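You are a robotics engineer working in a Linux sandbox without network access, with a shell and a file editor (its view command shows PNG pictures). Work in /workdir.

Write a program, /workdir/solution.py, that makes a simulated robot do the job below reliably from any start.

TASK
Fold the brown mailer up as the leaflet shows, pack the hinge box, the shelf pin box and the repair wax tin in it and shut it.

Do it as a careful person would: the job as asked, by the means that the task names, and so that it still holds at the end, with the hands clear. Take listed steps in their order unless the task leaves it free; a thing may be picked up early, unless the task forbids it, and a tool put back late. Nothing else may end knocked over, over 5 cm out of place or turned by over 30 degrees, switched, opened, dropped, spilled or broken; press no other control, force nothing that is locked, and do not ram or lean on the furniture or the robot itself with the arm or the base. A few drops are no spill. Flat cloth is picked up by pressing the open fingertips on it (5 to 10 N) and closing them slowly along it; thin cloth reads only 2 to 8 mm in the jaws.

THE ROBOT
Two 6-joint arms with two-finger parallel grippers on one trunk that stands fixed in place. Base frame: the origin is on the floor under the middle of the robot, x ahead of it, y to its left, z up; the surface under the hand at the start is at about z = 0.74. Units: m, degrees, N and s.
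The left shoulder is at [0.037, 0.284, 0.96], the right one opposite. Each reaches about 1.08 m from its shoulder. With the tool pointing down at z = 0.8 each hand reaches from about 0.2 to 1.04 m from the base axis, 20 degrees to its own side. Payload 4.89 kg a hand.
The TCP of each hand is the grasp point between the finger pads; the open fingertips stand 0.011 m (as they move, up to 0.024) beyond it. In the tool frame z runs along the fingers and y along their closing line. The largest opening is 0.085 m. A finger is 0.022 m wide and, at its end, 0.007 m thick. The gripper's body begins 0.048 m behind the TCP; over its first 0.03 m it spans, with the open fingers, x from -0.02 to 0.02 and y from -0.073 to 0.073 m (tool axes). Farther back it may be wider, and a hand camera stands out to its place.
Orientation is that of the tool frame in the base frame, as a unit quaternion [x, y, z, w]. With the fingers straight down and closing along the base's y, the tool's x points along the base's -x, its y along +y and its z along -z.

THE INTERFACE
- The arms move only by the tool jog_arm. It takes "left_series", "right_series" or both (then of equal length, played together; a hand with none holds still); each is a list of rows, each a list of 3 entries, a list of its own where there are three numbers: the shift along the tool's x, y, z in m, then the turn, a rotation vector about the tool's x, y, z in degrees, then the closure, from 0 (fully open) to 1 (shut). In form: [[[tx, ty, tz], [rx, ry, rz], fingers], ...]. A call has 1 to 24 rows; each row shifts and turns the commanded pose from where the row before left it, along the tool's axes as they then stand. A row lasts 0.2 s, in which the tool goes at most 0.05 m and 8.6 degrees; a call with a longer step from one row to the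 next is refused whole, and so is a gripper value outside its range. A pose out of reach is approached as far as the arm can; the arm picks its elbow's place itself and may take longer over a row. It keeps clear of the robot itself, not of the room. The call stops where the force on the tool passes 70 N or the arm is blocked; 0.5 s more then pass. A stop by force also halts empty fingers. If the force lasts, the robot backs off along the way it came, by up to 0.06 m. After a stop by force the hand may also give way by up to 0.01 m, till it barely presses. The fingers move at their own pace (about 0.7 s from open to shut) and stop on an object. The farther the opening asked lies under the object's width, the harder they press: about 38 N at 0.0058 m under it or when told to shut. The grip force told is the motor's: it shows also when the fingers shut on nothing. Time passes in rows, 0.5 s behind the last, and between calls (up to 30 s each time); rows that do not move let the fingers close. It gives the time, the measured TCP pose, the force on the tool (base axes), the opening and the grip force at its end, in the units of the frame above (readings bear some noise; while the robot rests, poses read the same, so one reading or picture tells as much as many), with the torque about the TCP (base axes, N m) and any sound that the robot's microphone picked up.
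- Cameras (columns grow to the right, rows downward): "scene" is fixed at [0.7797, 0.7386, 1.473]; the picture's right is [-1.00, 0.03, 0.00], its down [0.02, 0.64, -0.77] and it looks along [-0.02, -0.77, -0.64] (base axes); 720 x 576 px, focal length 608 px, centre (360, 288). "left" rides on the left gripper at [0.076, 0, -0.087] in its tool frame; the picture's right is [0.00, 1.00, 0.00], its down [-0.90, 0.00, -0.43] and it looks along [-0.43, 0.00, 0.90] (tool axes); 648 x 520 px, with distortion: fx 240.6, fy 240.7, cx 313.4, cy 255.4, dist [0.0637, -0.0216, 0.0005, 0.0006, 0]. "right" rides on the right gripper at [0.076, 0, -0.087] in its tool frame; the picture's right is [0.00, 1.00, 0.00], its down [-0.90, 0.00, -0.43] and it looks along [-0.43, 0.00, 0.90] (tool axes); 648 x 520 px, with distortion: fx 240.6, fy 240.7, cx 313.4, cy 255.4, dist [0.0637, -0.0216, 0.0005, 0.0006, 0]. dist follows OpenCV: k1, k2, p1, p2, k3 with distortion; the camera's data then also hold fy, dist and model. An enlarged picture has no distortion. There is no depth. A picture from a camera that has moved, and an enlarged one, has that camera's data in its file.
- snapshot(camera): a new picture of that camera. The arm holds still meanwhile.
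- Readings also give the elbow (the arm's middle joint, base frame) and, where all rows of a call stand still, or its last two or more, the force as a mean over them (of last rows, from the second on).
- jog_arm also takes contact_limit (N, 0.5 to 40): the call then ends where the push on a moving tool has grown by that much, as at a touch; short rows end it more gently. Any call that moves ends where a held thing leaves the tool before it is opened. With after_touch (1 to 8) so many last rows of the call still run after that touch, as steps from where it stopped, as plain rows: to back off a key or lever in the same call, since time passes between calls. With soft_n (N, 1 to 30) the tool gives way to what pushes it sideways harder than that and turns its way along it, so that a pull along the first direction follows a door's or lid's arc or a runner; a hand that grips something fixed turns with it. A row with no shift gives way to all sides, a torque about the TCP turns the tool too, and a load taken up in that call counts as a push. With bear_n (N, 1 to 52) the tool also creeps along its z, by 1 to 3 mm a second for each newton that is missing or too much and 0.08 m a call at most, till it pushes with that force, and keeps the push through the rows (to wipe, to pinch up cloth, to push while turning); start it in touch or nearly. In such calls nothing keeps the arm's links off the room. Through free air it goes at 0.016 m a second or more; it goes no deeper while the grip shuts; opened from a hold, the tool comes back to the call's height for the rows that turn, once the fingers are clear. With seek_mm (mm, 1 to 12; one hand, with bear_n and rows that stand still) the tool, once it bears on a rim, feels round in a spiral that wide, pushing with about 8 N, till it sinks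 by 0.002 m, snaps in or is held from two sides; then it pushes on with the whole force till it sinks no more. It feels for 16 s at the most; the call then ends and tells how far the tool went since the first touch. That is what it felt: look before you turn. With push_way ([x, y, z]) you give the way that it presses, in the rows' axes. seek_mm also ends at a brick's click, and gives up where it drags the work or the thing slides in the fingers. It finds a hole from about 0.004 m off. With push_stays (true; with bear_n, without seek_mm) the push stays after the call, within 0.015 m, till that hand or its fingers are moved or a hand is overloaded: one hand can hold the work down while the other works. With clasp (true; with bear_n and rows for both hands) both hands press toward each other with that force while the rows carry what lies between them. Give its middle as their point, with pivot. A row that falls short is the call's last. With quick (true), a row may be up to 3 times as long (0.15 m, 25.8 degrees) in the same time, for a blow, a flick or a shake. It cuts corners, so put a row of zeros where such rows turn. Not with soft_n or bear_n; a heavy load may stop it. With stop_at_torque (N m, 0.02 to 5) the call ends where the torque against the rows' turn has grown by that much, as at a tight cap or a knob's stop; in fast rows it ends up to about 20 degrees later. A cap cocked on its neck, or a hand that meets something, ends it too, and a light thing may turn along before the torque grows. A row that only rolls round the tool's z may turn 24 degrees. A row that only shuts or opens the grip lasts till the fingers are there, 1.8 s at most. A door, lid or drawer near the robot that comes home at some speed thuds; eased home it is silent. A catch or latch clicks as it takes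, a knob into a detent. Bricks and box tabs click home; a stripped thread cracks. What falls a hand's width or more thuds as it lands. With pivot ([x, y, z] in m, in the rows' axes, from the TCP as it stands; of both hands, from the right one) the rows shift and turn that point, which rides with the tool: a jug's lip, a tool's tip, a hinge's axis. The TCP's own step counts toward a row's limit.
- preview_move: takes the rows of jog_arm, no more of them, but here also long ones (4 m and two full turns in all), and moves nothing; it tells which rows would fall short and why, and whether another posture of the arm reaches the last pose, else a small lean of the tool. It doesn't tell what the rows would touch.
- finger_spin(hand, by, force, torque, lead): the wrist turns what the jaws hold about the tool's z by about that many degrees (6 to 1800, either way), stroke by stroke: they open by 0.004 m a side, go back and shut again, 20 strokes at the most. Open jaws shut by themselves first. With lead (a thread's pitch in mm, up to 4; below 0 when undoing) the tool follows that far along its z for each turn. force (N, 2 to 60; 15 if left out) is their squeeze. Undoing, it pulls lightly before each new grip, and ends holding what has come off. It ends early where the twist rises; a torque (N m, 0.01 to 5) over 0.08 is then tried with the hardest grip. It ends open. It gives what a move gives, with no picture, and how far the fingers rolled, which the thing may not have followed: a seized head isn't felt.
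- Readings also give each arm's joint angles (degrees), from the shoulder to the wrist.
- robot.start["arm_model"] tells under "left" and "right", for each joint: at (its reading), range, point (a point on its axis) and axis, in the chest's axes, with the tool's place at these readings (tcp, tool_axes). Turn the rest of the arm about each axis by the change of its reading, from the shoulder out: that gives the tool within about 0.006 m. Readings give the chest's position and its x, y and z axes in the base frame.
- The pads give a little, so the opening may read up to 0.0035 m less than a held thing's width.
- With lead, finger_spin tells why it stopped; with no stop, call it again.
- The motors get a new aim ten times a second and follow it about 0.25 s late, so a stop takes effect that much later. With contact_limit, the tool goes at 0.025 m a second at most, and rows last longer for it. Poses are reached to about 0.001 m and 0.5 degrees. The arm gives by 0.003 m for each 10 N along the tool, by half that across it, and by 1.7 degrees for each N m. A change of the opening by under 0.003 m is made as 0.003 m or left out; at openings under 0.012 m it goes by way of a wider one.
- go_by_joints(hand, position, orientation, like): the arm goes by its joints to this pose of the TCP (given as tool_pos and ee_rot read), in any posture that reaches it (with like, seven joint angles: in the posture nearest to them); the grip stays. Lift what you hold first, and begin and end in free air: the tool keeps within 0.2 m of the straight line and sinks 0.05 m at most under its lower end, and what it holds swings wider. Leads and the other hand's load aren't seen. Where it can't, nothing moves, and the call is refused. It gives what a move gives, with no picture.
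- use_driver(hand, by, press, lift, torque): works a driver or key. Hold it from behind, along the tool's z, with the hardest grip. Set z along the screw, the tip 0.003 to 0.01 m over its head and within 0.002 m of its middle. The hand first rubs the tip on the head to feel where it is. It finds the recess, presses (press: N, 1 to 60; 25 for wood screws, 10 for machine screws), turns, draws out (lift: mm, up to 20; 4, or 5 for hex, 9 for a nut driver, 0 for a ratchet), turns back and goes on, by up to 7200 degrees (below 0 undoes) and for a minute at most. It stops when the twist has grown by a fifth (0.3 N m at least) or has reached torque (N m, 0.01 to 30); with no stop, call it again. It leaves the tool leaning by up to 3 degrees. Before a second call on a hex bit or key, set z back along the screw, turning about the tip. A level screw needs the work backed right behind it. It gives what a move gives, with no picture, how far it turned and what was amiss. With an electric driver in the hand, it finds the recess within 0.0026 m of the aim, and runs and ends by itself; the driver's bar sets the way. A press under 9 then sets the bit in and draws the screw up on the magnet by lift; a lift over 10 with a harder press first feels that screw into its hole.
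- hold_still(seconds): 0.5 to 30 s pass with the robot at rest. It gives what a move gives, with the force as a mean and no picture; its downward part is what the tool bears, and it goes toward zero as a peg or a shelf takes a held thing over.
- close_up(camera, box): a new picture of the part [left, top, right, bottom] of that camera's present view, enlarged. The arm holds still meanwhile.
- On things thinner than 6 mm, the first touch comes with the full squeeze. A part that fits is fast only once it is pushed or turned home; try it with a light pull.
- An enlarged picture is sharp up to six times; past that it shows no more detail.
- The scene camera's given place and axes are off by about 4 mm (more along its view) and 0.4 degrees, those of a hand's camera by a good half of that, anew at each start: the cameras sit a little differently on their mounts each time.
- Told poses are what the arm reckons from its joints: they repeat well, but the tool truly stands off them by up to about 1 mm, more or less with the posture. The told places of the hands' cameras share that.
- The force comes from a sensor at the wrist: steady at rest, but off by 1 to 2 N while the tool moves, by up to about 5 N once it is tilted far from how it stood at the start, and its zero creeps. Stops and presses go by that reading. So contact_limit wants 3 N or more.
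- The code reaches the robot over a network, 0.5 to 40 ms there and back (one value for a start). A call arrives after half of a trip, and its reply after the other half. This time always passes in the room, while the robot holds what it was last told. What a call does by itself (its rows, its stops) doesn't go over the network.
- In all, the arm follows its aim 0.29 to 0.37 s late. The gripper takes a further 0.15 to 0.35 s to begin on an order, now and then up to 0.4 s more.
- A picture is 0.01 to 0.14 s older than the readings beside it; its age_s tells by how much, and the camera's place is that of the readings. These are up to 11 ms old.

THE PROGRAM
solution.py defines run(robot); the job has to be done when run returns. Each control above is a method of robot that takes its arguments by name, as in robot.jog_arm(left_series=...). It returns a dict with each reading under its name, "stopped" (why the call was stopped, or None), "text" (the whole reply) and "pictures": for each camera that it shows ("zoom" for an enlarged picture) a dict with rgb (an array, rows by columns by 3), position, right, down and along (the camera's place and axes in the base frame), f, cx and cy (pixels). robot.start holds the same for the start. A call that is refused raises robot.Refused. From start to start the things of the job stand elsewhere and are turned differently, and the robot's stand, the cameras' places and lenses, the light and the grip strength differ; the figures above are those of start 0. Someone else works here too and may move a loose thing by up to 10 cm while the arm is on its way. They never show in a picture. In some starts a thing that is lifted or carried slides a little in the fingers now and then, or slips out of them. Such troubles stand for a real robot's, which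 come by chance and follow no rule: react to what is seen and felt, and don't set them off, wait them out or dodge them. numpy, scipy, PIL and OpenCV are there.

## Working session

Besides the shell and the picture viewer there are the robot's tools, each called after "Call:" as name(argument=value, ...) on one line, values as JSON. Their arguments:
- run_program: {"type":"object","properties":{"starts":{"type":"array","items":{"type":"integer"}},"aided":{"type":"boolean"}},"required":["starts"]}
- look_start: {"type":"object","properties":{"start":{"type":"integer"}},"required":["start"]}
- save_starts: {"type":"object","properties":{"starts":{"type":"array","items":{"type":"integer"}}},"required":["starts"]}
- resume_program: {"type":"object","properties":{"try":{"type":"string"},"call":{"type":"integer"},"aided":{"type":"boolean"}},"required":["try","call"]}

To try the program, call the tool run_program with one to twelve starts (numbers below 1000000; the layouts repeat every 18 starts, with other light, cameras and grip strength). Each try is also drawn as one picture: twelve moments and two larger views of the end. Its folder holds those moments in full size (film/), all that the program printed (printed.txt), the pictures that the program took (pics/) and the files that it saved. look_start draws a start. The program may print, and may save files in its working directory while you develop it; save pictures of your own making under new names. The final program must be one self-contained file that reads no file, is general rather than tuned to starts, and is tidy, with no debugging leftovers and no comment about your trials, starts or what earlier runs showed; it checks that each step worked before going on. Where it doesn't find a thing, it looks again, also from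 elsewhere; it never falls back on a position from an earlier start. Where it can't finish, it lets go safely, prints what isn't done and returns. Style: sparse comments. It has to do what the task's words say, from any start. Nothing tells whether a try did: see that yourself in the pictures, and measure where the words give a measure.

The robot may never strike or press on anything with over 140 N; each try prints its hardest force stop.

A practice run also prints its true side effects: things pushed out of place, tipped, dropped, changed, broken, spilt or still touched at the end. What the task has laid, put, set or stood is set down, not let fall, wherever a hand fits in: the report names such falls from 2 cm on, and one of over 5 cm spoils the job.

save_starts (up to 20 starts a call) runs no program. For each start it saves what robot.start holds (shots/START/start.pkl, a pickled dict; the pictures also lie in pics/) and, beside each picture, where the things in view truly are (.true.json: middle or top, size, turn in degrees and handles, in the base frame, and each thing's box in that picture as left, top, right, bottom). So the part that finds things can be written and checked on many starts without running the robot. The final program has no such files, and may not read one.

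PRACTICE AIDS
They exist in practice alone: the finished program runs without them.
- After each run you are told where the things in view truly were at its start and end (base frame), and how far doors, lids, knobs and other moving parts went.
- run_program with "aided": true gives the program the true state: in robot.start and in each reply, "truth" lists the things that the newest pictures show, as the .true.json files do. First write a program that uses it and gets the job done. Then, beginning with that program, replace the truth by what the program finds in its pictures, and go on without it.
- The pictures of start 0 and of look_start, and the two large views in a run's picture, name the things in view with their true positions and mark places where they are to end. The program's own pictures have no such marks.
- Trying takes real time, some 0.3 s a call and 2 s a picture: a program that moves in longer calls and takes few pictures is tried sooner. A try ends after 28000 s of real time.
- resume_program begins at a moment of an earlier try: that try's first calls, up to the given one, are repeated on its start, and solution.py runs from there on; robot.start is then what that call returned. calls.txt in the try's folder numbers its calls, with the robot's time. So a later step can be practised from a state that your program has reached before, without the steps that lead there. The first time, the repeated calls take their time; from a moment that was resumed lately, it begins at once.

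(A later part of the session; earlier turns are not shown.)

View /tmp/m.png

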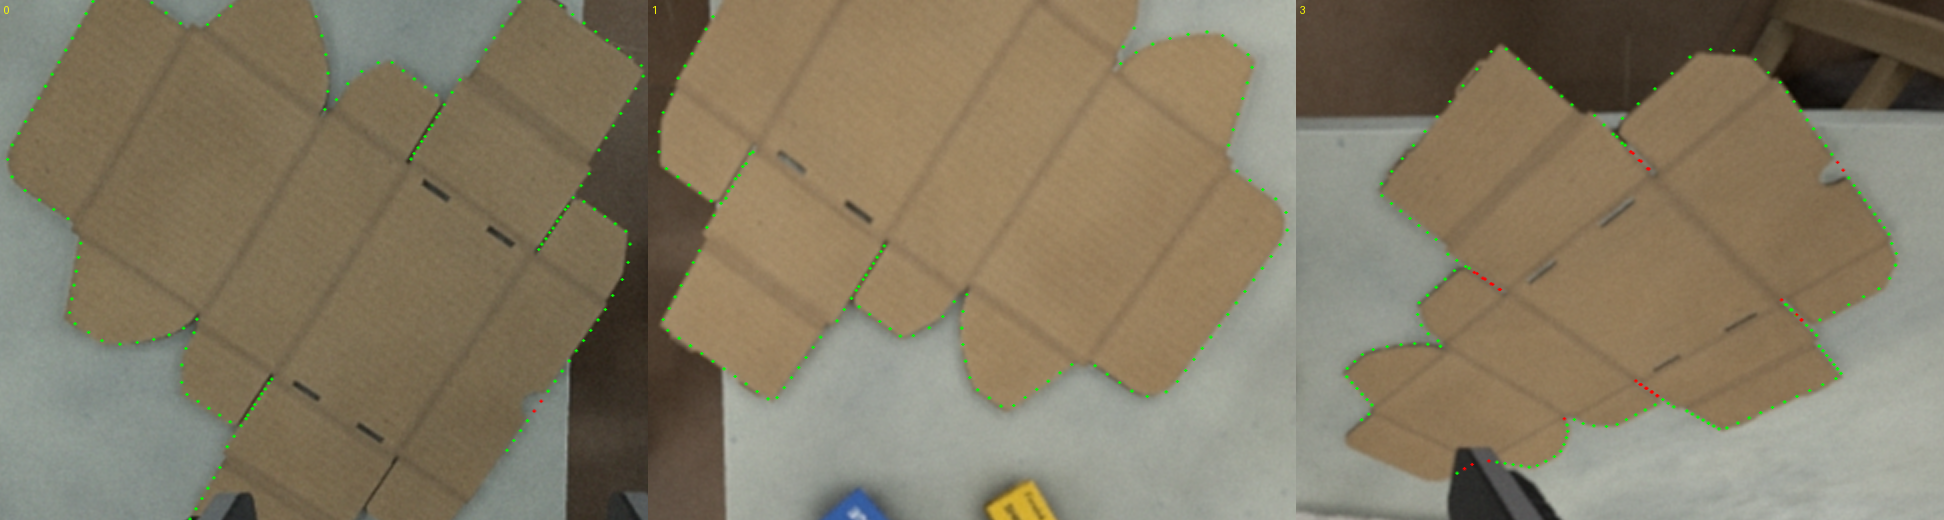

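```bash
cd /workdir/dev; ls; cat b.sh; cat a_core.py
```

```text
a_core.py
b.sh
b_model.py
c_truth.py
c_view.py
calls.sh
core.py
d_job.py
dbg.py
f1.py
f2.py
f3.py
g1.py
g2.py
grid.py
kin.py
lib.py
lk.py
mock.py
mont.py
old
old2
pr.sh
q.py
rect.py
t1.py
top.py
vt.py
x1.py
x2.py
#!/bin/bash
cd /workdir/dev; cat "$@" > ../solution.py; python3 -m py_compile ../solution.py
"""Folds a roll-end mailer from its flat blank, packs three things in it and shuts it.

Lengths are in mm with z from the table top, angles in degrees. In the mailer's
axes u runs toward the lid, v to the left and w up. Moves are written for the left
hand and mirrored for the right one.
"""
import itertools
import re

import cv2
import numpy as np
from scipy.optimize import least_squares
from scipy.spatial.transform import Rotation

LEFT, RIGHT = 1, -1
NAME = {LEFT: "left", RIGHT: "right"}
TABLE = 740.0
X, Y, Z = np.eye(3)


class Trouble(Exception):
    pass


def unit(v):
    v = np.asarray(v, float)
    return v / np.linalg.norm(v)


def rot(axis, deg):
    return Rotation.from_rotvec(unit(axis) * np.radians(deg)).as_matrix()


def sin(deg):
    return np.sin(np.radians(deg))


def cos(deg):
    return np.cos(np.radians(deg))


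def tool(azimuth, tilt, camera):
    """Tool axes: the wrist leans by tilt toward azimuth, the camera stands toward camera."""
    z = -np.array([sin(tilt) * cos(azimuth), sin(tilt) * sin(azimuth), cos(tilt)])
    x = unit(camera - z * (z @ camera))
    return np.column_stack([x, np.cross(z, x), z])


def reach_of_tips(gap):
    """How far the fingertips stand beyond the TCP at this opening."""
    return 11 + (np.sqrt(57.15 ** 2 - (gap / 2 - 4.9) ** 2) - 43.0) * 13 / 13.9


class Pose:
    """Middle of the fingertips, tool axes and opening."""

    def __init__(self, tip, R, gap=0.0):
        self.tip, self.R, self.gap = np.asarray(tip, float), R, float(gap)

    @property
    def tcp(self):
        return self.tip - reach_of_tips(self.gap) * self.R[:, 2]

    def shifted(self, by):
        return Pose(self.tip + by, self.R, self.gap)

    def withdrawn(self, by):
        return self.shifted(-by * self.R[:, 2])

    def opened(self, gap):
        return Pose(self.tip, self.R, gap)

    def turn_to(self, other):
        return Rotation.from_matrix(self.R.T @ other.R).as_rotvec()

    def toward(self, other, part):
        R = self.R @ Rotation.from_rotvec(self.turn_to(other) * part).as_matrix()
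        return Pose(self.tip + (other.tip - self.tip) * part, R, self.gap + (other.gap - self.gap) * part)


class Frame:
    """Axes of a thing on the table."""

    def __init__(self, x, y, yaw):
        self.x, self.y, self.yaw = x, y, yaw
        self.origin, self.R = np.array([x, y, 0.0]), rot(Z, yaw)

    def point(self, p):
        return self.origin + np.asarray(p, float) @ self.R.T

    def local(self, p):
        return (p - self.origin) @ self.R

    def pose(self, side, tip, R, gap=0.0):
        flip = np.diag([1, side, 1])
        return Pose(self.point(flip @ tip), self.R @ flip @ R @ flip, gap)

    def against(self, side, point, normal, R):
        """The shut fingertips touching a face at this point."""
        depth = 11 * abs(normal @ R[:, 0]) + 6.5 * abs(normal @ R[:, 1])
        return self.pose(side, point + depth * normal, R)

    def hinged(self, u, w, angle):
        """These axes, swung toward the front about a crease along v."""
        swing, pivot, new = rot(Y, -angle), np.array([u, 0, w]), Frame(self.x, self.y, self.yaw)
        new.origin, new.R = self.point(pivot - swing @ pivot), self.R @ swing
        return new


class Arms:
    def __init__(self, robot):
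        self.robot, self.last, self.at, self.clicks = robot, robot.start, {}, 0
        for side in NAME:
            self.at[side] = self.measured(side, min(self.width(side), 85))

    def width(self, side):
        return 1000 * self.last[NAME[side] + "_width"]

    def force(self, side):
        return np.array(self.last[NAME[side] + "_contact_force"])

    def measured(self, side, gap=None):
        gap = self.at[side].gap if gap is None else gap
        R = Rotation.from_quat(self.last[NAME[side] + "_ee_rot"]).as_matrix()
        tcp = 1000 * np.array(self.last[NAME[side] + "_tool_pos"]) - TABLE * Z
        return Pose(tcp + reach_of_tips(gap) * R[:, 2], R, gap)

    def resync(self, sides):
        for side in sides:
            self.at[side] = self.measured(side)

    def rows(self, plan, step, turn):
        """Cuts {side: poses} into steps that the robot accepts."""
        now = {side: self.at[side] for side in plan}
        path = []
        for i in range(max(map(len, plan.values()))):
            goal = {side: way[min(i, len(way) - 1)] for side, way in plan.items()}
            n = 1
            for side in plan:
                a, b = now[side], goal[side]
                length, angle = np.linalg.norm(b.tip - a.tip), np.linalg.norm(a.turn_to(b))
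                n = max(n, length / step, np.degrees(angle) / turn,
                        (length + 24 * angle + abs(b.gap - a.gap) / 3) / 49)
            n = int(np.ceil(n - 1e-6))
            path += [{side: now[side].toward(goal[side], (k + 1) / n) for side in plan} for k in range(n)]
            now = goal
        return path

    def move(self, plan, step=45, turn=8, carrying=False, **options):
        """Runs {side: pose or poses}. True if it ended early, at a touch or as the load was lost."""
        path = self.rows({side: way if isinstance(way, list) else [way] for side, way in plan.items()}, step, turn)
        while path:
            batch, path = path[:24], path[24:]
            series = {}
            for side in plan:
                rows = series[NAME[side] + "_series"] = []
                for a, knot in zip([self.at] + batch, batch):
                    a, b = a[side], knot[side]
                    rows.append([(a.R.T @ (b.tcp - a.tcp) / 1000).tolist(), np.degrees(a.turn_to(b)).tolist(),
                                 float(np.clip(1 - b.gap / 85, 0, 1))])
            self.last = self.robot.jog_arm(**series, **options)
            text, stopped = self.last["text"], self.last["stopped"]
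            self.clicks += sum(line.count("click") for line in text.splitlines() if "heard" in line)
            if not stopped and "out of reach" not in text:
                self.at.update(batch[-1])
                continue
            found = re.search(r"row (\d+)", stopped or text)
            row = int(np.clip(int(found.group(1)), 1, len(batch))) if found else len(batch)
            self.at.update(batch[row - 1])
            self.resync(plan)
            if not stopped:
                raise Trouble("a pose was out of reach")
            if "as was asked" in stopped or (carrying and "left the tool" in stopped):
                return True
            if "left the tool" not in stopped:
                raise Trouble(stopped)
            rest = batch[min(row, len(batch) - 1):] + path
            path = self.rows({side: [knot[side] for knot in rest] for side in plan}, 45, 8)
        return False

    def bear(self, side, newtons):
        """Presses straight down and keeps pressing while the other hand works."""
        at = self.at[side]
        self.move({side: [at] * 6}, bear_n=newtons, push_stays=True, push_way=(at.R.T @ -Z).tolist())
        self.at[side] = self.measured(side).shifted(-self.force(side)[2] / 2.2 * Z)

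    def wait(self, seconds):
        self.last = self.robot.hold_still(seconds=seconds)
```

```bash
cd /workdir/dev; cat d_job.py
```

```text
def wall_touch(box, side, end, angle, r, v, R, clear=0):
    """Fingertips on the outside of the back (end 1) or front (end -1) wall."""
    along, normal = np.array([end * cos(angle), 0, sin(angle)]), np.array([end * sin(angle), 0, -cos(angle)])
    return box.against(side, (end * 54, v, 1.5) + r * along + (1.5 + clear) * normal, normal, R)


def ear_touch(box, side, end, angle):
    along, normal = np.array([-end * sin(angle), cos(angle), 0]), np.array([end * cos(angle), sin(angle), 0])
    R = tool(90 + end * np.interp(angle, [40, 140], [0, 15]), 52, -X)
    return box.against(side, (end * 54, 90, 19) + 33 * along + 1.5 * normal, normal, R)


def side_touch(box, side, angle, u, r, R):
    along, normal = np.array([0, cos(angle), sin(angle)]), np.array([0, sin(angle), -cos(angle)])
    return box.against(side, (u, 93, 1.5) + r * along + 1.5 * normal, normal, R)


def roll_pose(box, side, angle, shut=False):
    """One finger rolls the inner wall over while the other comes down outside the outer wall."""
    hinge, r = ((93, 68.5), 52) if angle <= 90 else ((86, 68.5), 45)
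    tilt = np.interp(angle, [0, 25, 45, 70, 90, 110, 135, 180], [55, 55, 48, 35, 27, 20, 13, 0])
    depth = 1.5 + max(0, 7 * cos(tilt + angle)) * (angle < 90)
    inner = hinge + r * np.array([-sin(angle), cos(angle)]) + depth * np.array([cos(angle), sin(angle)])
    outer = np.interp(angle, [90, 115, 160], [106, 97, 96])
    gap = 0 if shut else 75 if angle < 90 else (outer - inner[0]) / cos(tilt)
    return box.pose(side, (-8, *(inner + gap / 2 * np.array([cos(tilt), -sin(tilt)]))), tool(90, tilt, -X), gap)


def straddle(box, side, inner, outer, w, tilt=0):
    return box.pose(side, (-8, (inner + outer) / 2, w), tool(90, tilt, -X), outer - inner)


def lid_frame(box, angle):
    return box.hinged(54, 68.5, angle)


def tuck_frame(box, lid, tuck):
    return lid_frame(box, lid).hinged(54, 173.5, tuck)


class Job:
    def __init__(self, robot):
        self.arms = Arms(robot)
        self.eyes = Eyes(self.arms)

    @property
    def box(self):
        return self.eyes.box

    def angle(self, *names):
        return min(self.eyes.angles[name] for name in names)

    def park(self, sides=NAME):
        self.arms.move({s: [self.box.pose(s, (-40, 230, 150), tool(90, 30, -X))] * 2 for s in sides})
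        self.arms.resync(sides)

    def retreat(self):
        """Lets go and lifts both hands clear."""
        arms = self.arms
        for side in NAME:
            at, width = arms.measured(side), arms.width(side)
            at = at.opened(min(85, width + 10) if width > 1.5 else 0)
            away = at.withdrawn(50).shifted(15 * Z)
            arms.move({side: [at, at, away, away.shifted(max(0, 200 - away.tip[2]) * Z)]}, step=25)
        self.park()

    def insist(self, what, act, done, tries=3):
        for attempt in range(tries):
            if done():
                return
            try:
                act(attempt)
                self.park()
            except Trouble as trouble:
                print(f"{what}: {trouble}")
                self.retreat()
            self.eyes.look(what)
        if not done():
            raise Trouble(f"could not {what}")

    def slide_blank(self, overhang):
        """Drags the blank square to the table's edge, its front overhanging so that a finger gets under."""
        def drag(attempt):
            way = self.plan_drag(overhang)
            grip = (15, 140) if abs(self.box.yaw) > 15 and self.eyes.angles["back"] < 20 else (25, 195)

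            def press(frame, side, w):
                at = frame.pose(side, (*grip, w), np.eye(3))
                return Frame(*at.tip[:2], 0).against(side, w * Z, Z, tool(120, 18, -X))
            self.arms.move({s: [press(way[0], s, 120), press(way[0], s, 14), press(way[0], s, 6)] for s in NAME})
            self.arms.move({s: press(way[0], s, -2) for s in NAME}, step=3)
            plan = {s: [press(frame, s, -2) for frame in way] for s in NAME}
            for poses in plan.values():
                lag = poses[-1].tip - poses[-4].tip
                poses.append(poses[-1].shifted(lag * min(1, 4 / max(np.linalg.norm(lag), 1e-6))))
            self.arms.move(plan, step=12)
            self.arms.move({s: [self.arms.at[s].shifted(w * Z) for w in (8, 90)] for s in NAME})

        def placed():
            return abs(self.box.x - self.eyes.edge - overhang) < 3 and abs(self.box.yaw) < 1.5 and self.has_room()
        self.insist("bring the blank to the table's edge", drag, placed, tries=6)

    def has_room(self):
        return -75 < self.box.y < 145

    def plan_drag(self, overhang):
        box = self.box
        y = box.y if self.eyes.angles["back"] > 20 else self.eyes.target_y()
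        start, goal = np.array([box.x, box.y, box.yaw]), np.array([self.eyes.edge + overhang, y, 0])
        return [Frame(*(start + (goal - start) * k)) for k in np.linspace(0, 1, 13)]

    def back_wall(self, attempt):
        """Tips the blank over the edge to get under the lid, then creases the wall well past upright."""
        arms, box, pusher = self.arms, self.box, self.near
        holder, flat, steep, push = -pusher, tool(165, 66, -Z), tool(150, 45, -Z), tool(40, 30, -Y)
        scoop = tool(93, 50, Z) @ rot(Z, -20)

        def hold(u, w, R):
            return box.against(holder, (u, 20, w), Z, R)

        def wall(angle, r=55, v=20, R=push, clear=0):
            return wall_touch(box, pusher, 1, angle, r, v, R, clear)
        standing = self.angle("back")
        if standing < 45:
            arms.move({holder: [box.pose(holder, (-100, 30, 90), steep), hold(-100, 12, steep)],
                       pusher: [box.pose(pusher, (255, 105, w), scoop) for w in (120, 14)]})
            arms.move({holder: hold(-100, -14 - 3 * attempt, steep)}, step=5)
            arms.move({pusher: box.pose(pusher, (250, 62, 14), scoop)}, step=20)
            arms.move({holder: [hold(-100, 20, steep), hold(-12, 22, flat), hold(-12, 10, flat)]}, step=25)
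            arms.bear(holder, 30)
            arms.move({pusher: [box.pose(pusher, (54 + 199 * cos(a), np.interp(a, [65, 100], [62, 45]), 199 * sin(a)), scoop)
                                for a in range(10, 121, 5)]})
            self.eyes.note("lid over")
            arms.move({pusher: [wall(125, 170, 30), wall(125)]}, step=15)
        else:
            arms.move({holder: [box.pose(holder, (-140, 40, 60), steep), hold(-12, 22, flat), hold(-12, 10, flat)],
                       pusher: [box.pose(pusher, (100, 200, 120), tool(90, 50, Z)),
                                wall(standing - 15, v=100, R=tool(60, 55, Z), clear=10),
                                wall(standing - 10, v=60, R=tool(60, 55, Z), clear=5)]})
            arms.bear(holder, 30)
            arms.move({pusher: [wall(100, v=60, R=tool(60, 55, Z)), wall(125)]}, step=15)
        for angle in (147, 153, 158, 162 + 3 * attempt):
            arms.move({pusher: [wall(angle)] * 10}, step=3)
        arms.wait(8)
        self.eyes.note("back creased")
        arms.move({pusher: wall(125)}, step=5)
        arms.move({pusher: [wall(100, v=60, R=tool(60, 55, Z)), wall(75, v=100, R=tool(60, 55, Z)),
                            box.pose(pusher, (100, 200, 120), tool(90, 50, Z))]}, step=15)
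        arms.move({holder: [arms.measured(holder).shifted(15 * Z), box.pose(holder, (-60, 40, 45), flat),
                            box.pose(holder, (-140, 40, 60), steep), box.pose(holder, (-120, 120, 130), tool(130, 35, -X))]})

    def front_wall(self, attempt):
        arms, box, pusher = self.arms, self.box, -self.near
        holder, hold, push = -pusher, tool(92, 55, -X), tool(150, 45, -Z)

        def wall(angle):
            return wall_touch(box, pusher, -1, angle, 55, 40, push)
        arms.move({holder: [box.pose(holder, (10, 210, 120), hold), box.pose(holder, (27, 110, 50), hold),
                            box.against(holder, (27, 74, 12), Z, hold), box.against(holder, (27, 70, 8), Z, hold)],
                   pusher: [box.pose(pusher, p, push) for p in ((-142, 70, 90), (-142, 50, -28), (-110, 40, -28))]})
        arms.bear(holder, 30)
        self.eyes.note("front held")
        arms.move({pusher: [wall(a) for a in range(0, 136, 9)]}, step=12)
        for angle in (147, 153, 160 + 4 * attempt):
            arms.move({pusher: [wall(angle)] * 10}, step=3)
        arms.wait(8)
        self.eyes.note("front creased")
        arms.move({pusher: [wall(a) for a in range(140, 60, -10)] + [box.pose(pusher, (-110, 60, 120), tool(170, 30, -X))]},
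                  step=20)
        arms.move({holder: [arms.measured(holder).shifted(10 * Z), box.pose(holder, (20, 190, 110), hold)]})

    def hold_floor(self, side):
        box, R = self.box, tool(180, 8, -X)
        self.arms.move({side: [box.pose(side, (-25, 45, 130), R), box.pose(side, (-3, 30, 60), R),
                               box.against(side, (3, 30, 22), Z, R), box.against(side, (3, 30, 12), Z, R)]})
        self.arms.bear(side, 25)

    def unhold(self, side):
        self.arms.move({side: [self.arms.measured(side).shifted(w * Z) for w in (12, 100)]})

    def ears(self, side, attempt):
        arms, box, R = self.arms, self.box, tool(90, 52, -X)
        self.hold_floor(-side)
        for end, name in ((-1, "front"), (1, "back")):
            standing = self.angle(f"{NAME[side]} {name} ear")
            if standing > 72:
                continue
            arms.move({side: [box.pose(side, (end * 112, v, w), R) for v, w in ((185, 70), (150, 25), (118, 19))]
                       + [ear_touch(box, side, end, -10)]})
            arms.move({side: [ear_touch(box, side, end, a) for a in np.linspace(0, 160 + 4 * attempt, 17)]})
            arms.wait(3)
            self.eyes.note("ear")
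            arms.move({side: [ear_touch(box, side, end, a) for a in range(150, 69, -20)] + [box.pose(side, (0, 185, 70), R)]})
        self.unhold(-side)

    def right_walls(self, attempt):
        """Folding the ears leans the walls outward, so they are pushed upright again."""
        arms, box, side = self.arms, self.box, -self.near
        self.hold_floor(-side)
        for end, name, R, via in ((1, "back", tool(55, 55, Z), (110, 150, 45)), (-1, "front", tool(140, 50, -Z), (-100, 130, 50))):
            if self.angle(name) < 90:
                way = [box.pose(side, (20 + 40 * end, 200, 90), tool(90 - 20 * end, 48, -X)), box.pose(side, via, R),
                       wall_touch(box, side, end, min(80, self.angle(name)), 45, 68, R, 12)]
                arms.move({side: way})
                arms.move({side: [wall_touch(box, side, end, 93 + 4 * attempt, 45, 68, R)] * 2}, step=5)
                arms.move({side: way[::-1]})
        self.unhold(-side)

    def outer_wall(self, side, attempt):
        """Lifts the side wall by its overhanging corner, so that it stays half up."""
        arms, box, R = self.arms, self.box, tool(146, 47, -Z)
        self.hold_floor(-side)
        arms.move({side: [box.pose(side, (-20, 200, 100), tool(110, 40, -X))]
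                   + [box.pose(side, p, R) for p in ((-78, 140, 70), (-78, 140, -30), (-46, 140, -32))]})
        arms.move({side: [side_touch(box, side, a, -46, 52, R) for a in np.linspace(0, 85, 14)]}, step=8)
        self.eyes.note("outer wall")
        arms.move({side: [side_touch(box, side, a, -46, 52, R) for a in (60, 40)]
                   + [box.pose(side, (-75, 150, 40), R), box.pose(side, (-60, 230, 110), tool(110, 40, -X))]}, step=25)
        self.unhold(-side)

    def roll_sides(self, attempt):
        """Both hands raise the outer walls, roll the inner ones over the ears and pinch the tabs home."""
        arms, box, R = self.arms, self.box, tool(90, 55, -X)
        arms.move({s: [box.pose(s, (-8, 260, 130), R), box.pose(s, (-8, 250, 45), R)]
                   + [side_touch(box, s, a, -8, 115, R) for a in (22, *range(28, 91, 6))]
                   + [roll_pose(box, s, a, shut=True) for a in (5, 15, 25)] for s in NAME})
        arms.move({s: roll_pose(box, s, 25) for s in NAME}, step=4)
        arms.move({s: [roll_pose(box, s, a) for a in range(30, 151, 5)] for s in NAME})
        self.eyes.note("rolled")
        arms.move({s: [straddle(box, s, 58, 96, 22, 3), straddle(box, s, 62, 96, 12, -5)] for s in NAME}, step=5)
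        arms.move({s: [straddle(box, s, inner, 95, 12, tilt) for inner, tilt in ((68, -5), (74, -2), (80, 1), (86, 3))
                       for _ in range(4)] for s in NAME}, step=5)
        arms.move({s: [straddle(box, s, 89.5, 89.5, 12, 2)] * 3 for s in NAME})
        self.eyes.note("pinched")
        inward = Frame(max(self.eyes.edge + 75, 690), box.y, 0)
        arms.move({s: [straddle(frame, s, 89.5, 89.5, w) for frame, w in ((box, 15), (inward, 15), (inward, 12))]
                   for s in NAME}, step=15)
        self.eyes.box = inward
        arms.move({s: [straddle(inward, s, 74, 105, 13)] * 3 + [straddle(inward, s, 74, 105, 110)] for s in NAME})

    def pack(self, name, attempt):
        arms, box, item = self.arms, self.box, self.eyes.items[name]
        side = LEFT if item.y > box.y else RIGHT
        width, (u, v), lean = ITEMS[name][1], *self.slot(name)
        yaw = 0 if name == TIN else (item.yaw + 90) % 180 - 90
        spot, R, grip = Frame(item.x, item.y, yaw), tool(180, 7, -X), width - 3

        def above(w, gap):
            return spot.pose(LEFT, (0, 0, w), R, gap)
        arms.move({side: [above(130, width + 26), above(32, width + 26)]})
        arms.move({side: above(5, width + 26)}, step=8)
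        arms.move({side: [above(5, width + 6)] + [above(5, grip)] * 3})
        self.eyes.note("gripped")
        tipped = rot(X, lean) @ R

        def inside(w, gap=grip):
            return box.pose(LEFT, (u, v, 7.5 + width / 2 * abs(sin(lean))), tipped, gap).withdrawn(w)
        arms.move({side: [above(40, grip), above(125, grip), box.pose(side, (-30, 150, 125), R, grip),
                          inside(125).shifted(box.R @ (-12, 0, 0)), inside(85), inside(30)]}, carrying=True)
        arms.move({side: inside(0)}, step=5, contact_limit=5)
        self.eyes.note("lowered")
        down = arms.at[side]
        arms.move({side: [down.opened(width + 6)] * 4 + [down.opened(width + 6).withdrawn(40)]}, step=12)
        arms.move({side: [inside(125, width + 6).shifted(box.R @ (-12, 0, 0)), box.pose(side, (-40, 150, 140), R, width + 6)]})

    def slot(self, name):
        return {HINGES: ((-1, 50), 24), TIN: ((-20, -47), -22), PINS: ((5, 0), 0)}[name]

    def fold_tuck(self, attempt):
        arms, box, holder, folder = self.arms, self.box, RIGHT, LEFT
        lid, R = lid_frame(box, LID_LEAN), tool(90, 50, Z)

        def touch(angle, clear=0):
            tuck = tuck_frame(box, LID_LEAN, angle)
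            return box.against(folder, box.local(tuck.point((55.5 + clear, 15, 219.5))), box.R.T @ tuck.R @ X,
                               tool(np.interp(angle, [0, 90], [65, 100]), 50, -X))
        way = [box.pose(holder, (40, 210, 220), tool(90, 45, Z - X), 40), lid.pose(holder, (54, 160, 218), R, 40),
               lid.pose(holder, (54, 70, 143), R, 36), lid.pose(holder, (54, 58, 133), R, 30)]
        arms.move({holder: way[:3], folder: [box.pose(folder, (40, 210, 240), tool(90, 45, -X)),
                                             box.pose(folder, (110, 120, 250), tool(70, 50, -X)), touch(0, 25)]})
        arms.move({holder: [way[3]] + [way[3].opened(0)] * 3}, step=15)
        arms.move({folder: [touch(a) for a in range(0, 126 + 10 * attempt, 5)]})
        self.eyes.note("tuck")
        arms.move({folder: [touch(a) for a in range(110, 49, -20)] + [touch(50, 30), box.pose(folder, (10, 190, 240), tool(90, 45, -X))]})
        arms.move({holder: [way[3]] * 3 + way[::-1]})

    def fold_wings(self, attempt):
        """Turns both wings in with a pinch, then squeezes them against the lid so that they stay square."""
        arms, box, R = self.arms, self.box, tool(90, 55, -Z)
        lid = lid_frame(box, LID_LEAN)

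        def pinch(side, angle, gap=0):
            return lid.pose(side, (54 - 30 * sin(angle), 82 + 30 * cos(angle), 122), tool(90 + angle, 55, -Z), gap)

        def fork(side, angle):
            front = 54 - 38 * sin(angle) + 1.5 * cos(angle)
            return lid.pose(side, ((front + 57) / 2, 88.3 + 38 * cos(angle) + 1.5 * sin(angle), 120), R, 57 - front)
        arms.move({s: [box.pose(s, (30, 210, 200), tool(90, 45, -X), 30), pinch(s, 0, 30).withdrawn(60)] for s in NAME})
        arms.move({s: [pinch(s, 0, 30)] + [pinch(s, 0)] * 3 for s in NAME}, step=25)
        arms.move({s: [pinch(s, a) for a in (*range(5, 91, 5), *range(80, 39, -10))] for s in NAME})
        arms.move({s: [pinch(s, 42, 24)] * 3 + [pinch(s, 42, 24).withdrawn(50)] for s in NAME}, step=25)
        self.eyes.note("wings half")
        arms.move({s: [lid.pose(s, (20, 170, 160), tool(105, 55, -Z), 24), fork(s, 25)] for s in NAME})
        arms.move({s: [fork(s, a) for a in (*range(35, 96, 5), *range(100, 163, 4))] for s in NAME})
        arms.wait(3)
        self.eyes.note("wings")
        arms.move({s: [fork(s, a) for a in range(150, 69, -10)]
                   + [lid.pose(s, (35, 160, 160), R, 40), box.pose(s, (-10, 220, 190), tool(90, 35, -X), 30)] for s in NAME})

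    def shut_lid(self, attempt):
        """One hand holds the rim; the other pinches lid and tuck flap together and steers the flap in."""
        arms, box, holder, closer = self.arms, self.box, RIGHT, LEFT
        R = tool(90, 18, Y)
        arms.move({holder: [box.pose(holder, (-10, 170, 140), tool(90, 25, Y - X)), box.pose(holder, (-10, 99, 95), R),
                            box.pose(holder, (-10, 97, 80), R)]}, step=30)
        arms.bear(holder, 20)

        def push(angle, r, tilt, gap, clear=0):
            """The rear finger on the lid."""
            finger = box.local(lid_frame(box, angle).point((55.5 + clear, 0, 68.5 + r)))
            return box.pose(closer, finger - gap / 2 * np.array([cos(tilt), 0, -sin(tilt)]), tool(0, tilt, Y), gap)

        def vee(lid, tuck):
            half = tuck / 2
            return tuck_frame(box, lid, half).pose(closer, (54 - 28 * sin(half) + 1.5 * cos(half), 0, 173.5),
                                                   tool(0, 90, Y), 56 * cos(half) + 3 * sin(half))
        arms.move({closer: [box.pose(closer, (0, 130, 240), tool(90, 15, Y - X), 85), push(LID_LEAN, 166, 0, 85, 10)]})
        arms.move({closer: push(LID_LEAN, 91, 0, 85, 10)}, step=20)
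        arms.move({closer: [push(a, 91, np.interp(a, [-6, 46], [0, 11]), 85) for a in range(-6, 47, 4)]})
        arms.move({closer: [vee(46, 66)] * 3}, step=4)
        arms.move({closer: [vee(46, t) for t in np.linspace(66, 115, 10)] + [vee(46, 115)] * 3})
        self.eyes.note("vee")
        arms.move({closer: [vee(a, 115) for a in range(48, 69, 2)]})
        self.eyes.note("entered")
        arms.move({closer: [push(68, 77, -35, 45), push(69, 77, -35, 64)] + [push(a, 77, -35, 64) for a in range(71, 93, 3)]
                   + [push(92, 77, -35, 64)] * 3}, step=6)
        arms.move({closer: [push(80, 77, -35, 64), push(70, 77, -35, 70, 25)]}, step=8)
        arms.move({holder: [arms.measured(holder).shifted(w * Z) for w in (10, 50)]})

    def run(self):
        eyes, angle = self.eyes, self.angle
        eyes.survey()
        self.park()
        eyes.look("begin")
        self.slide_blank(32)
        self.near = LEFT if self.box.y > 0 else RIGHT
        self.insist("raise the back wall", self.back_wall, lambda: angle("back") > 82)
        self.insist("raise the front wall", self.front_wall, lambda: angle("front") > 82)
        for side in NAME:
            self.insist(f"fold the {NAME[side]} ears in", lambda n: self.ears(side, n),
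                        lambda: angle(f"{NAME[side]} front ear", f"{NAME[side]} back ear") > 72)
        self.insist("stand the walls upright", self.right_walls, lambda: angle("back", "front") > 87)
        self.slide_blank(22)
        for side in NAME:
            self.insist(f"raise the {NAME[side]} wall", lambda n: self.outer_wall(side, n), lambda: angle(f"{NAME[side]} outer") > 27)
        self.insist("lock the side walls", self.roll_sides, lambda: angle("left outer", "right outer") > 84 and angle("left inner", "right inner") > 80, tries=1)
        for name in ITEMS:
            self.insist(f"pack the {name}", lambda n: self.pack(name, n), lambda: eyes.packed(name))
        self.insist("fold the tuck flap", self.fold_tuck, lambda: angle("tuck") > 45, tries=1)
        self.insist("fold the wings in", self.fold_wings, lambda: angle("left wing", "right wing") > 75, tries=1)
        self.insist("shut the lid", self.shut_lid, lambda: angle("lid") > 86, tries=1)


def run(robot):
    job = Job(robot)
    try:
        job.run()
        print("The mailer is folded, packed and shut.")
    except Trouble as trouble:
        print(f"Not done: {trouble}.")
```

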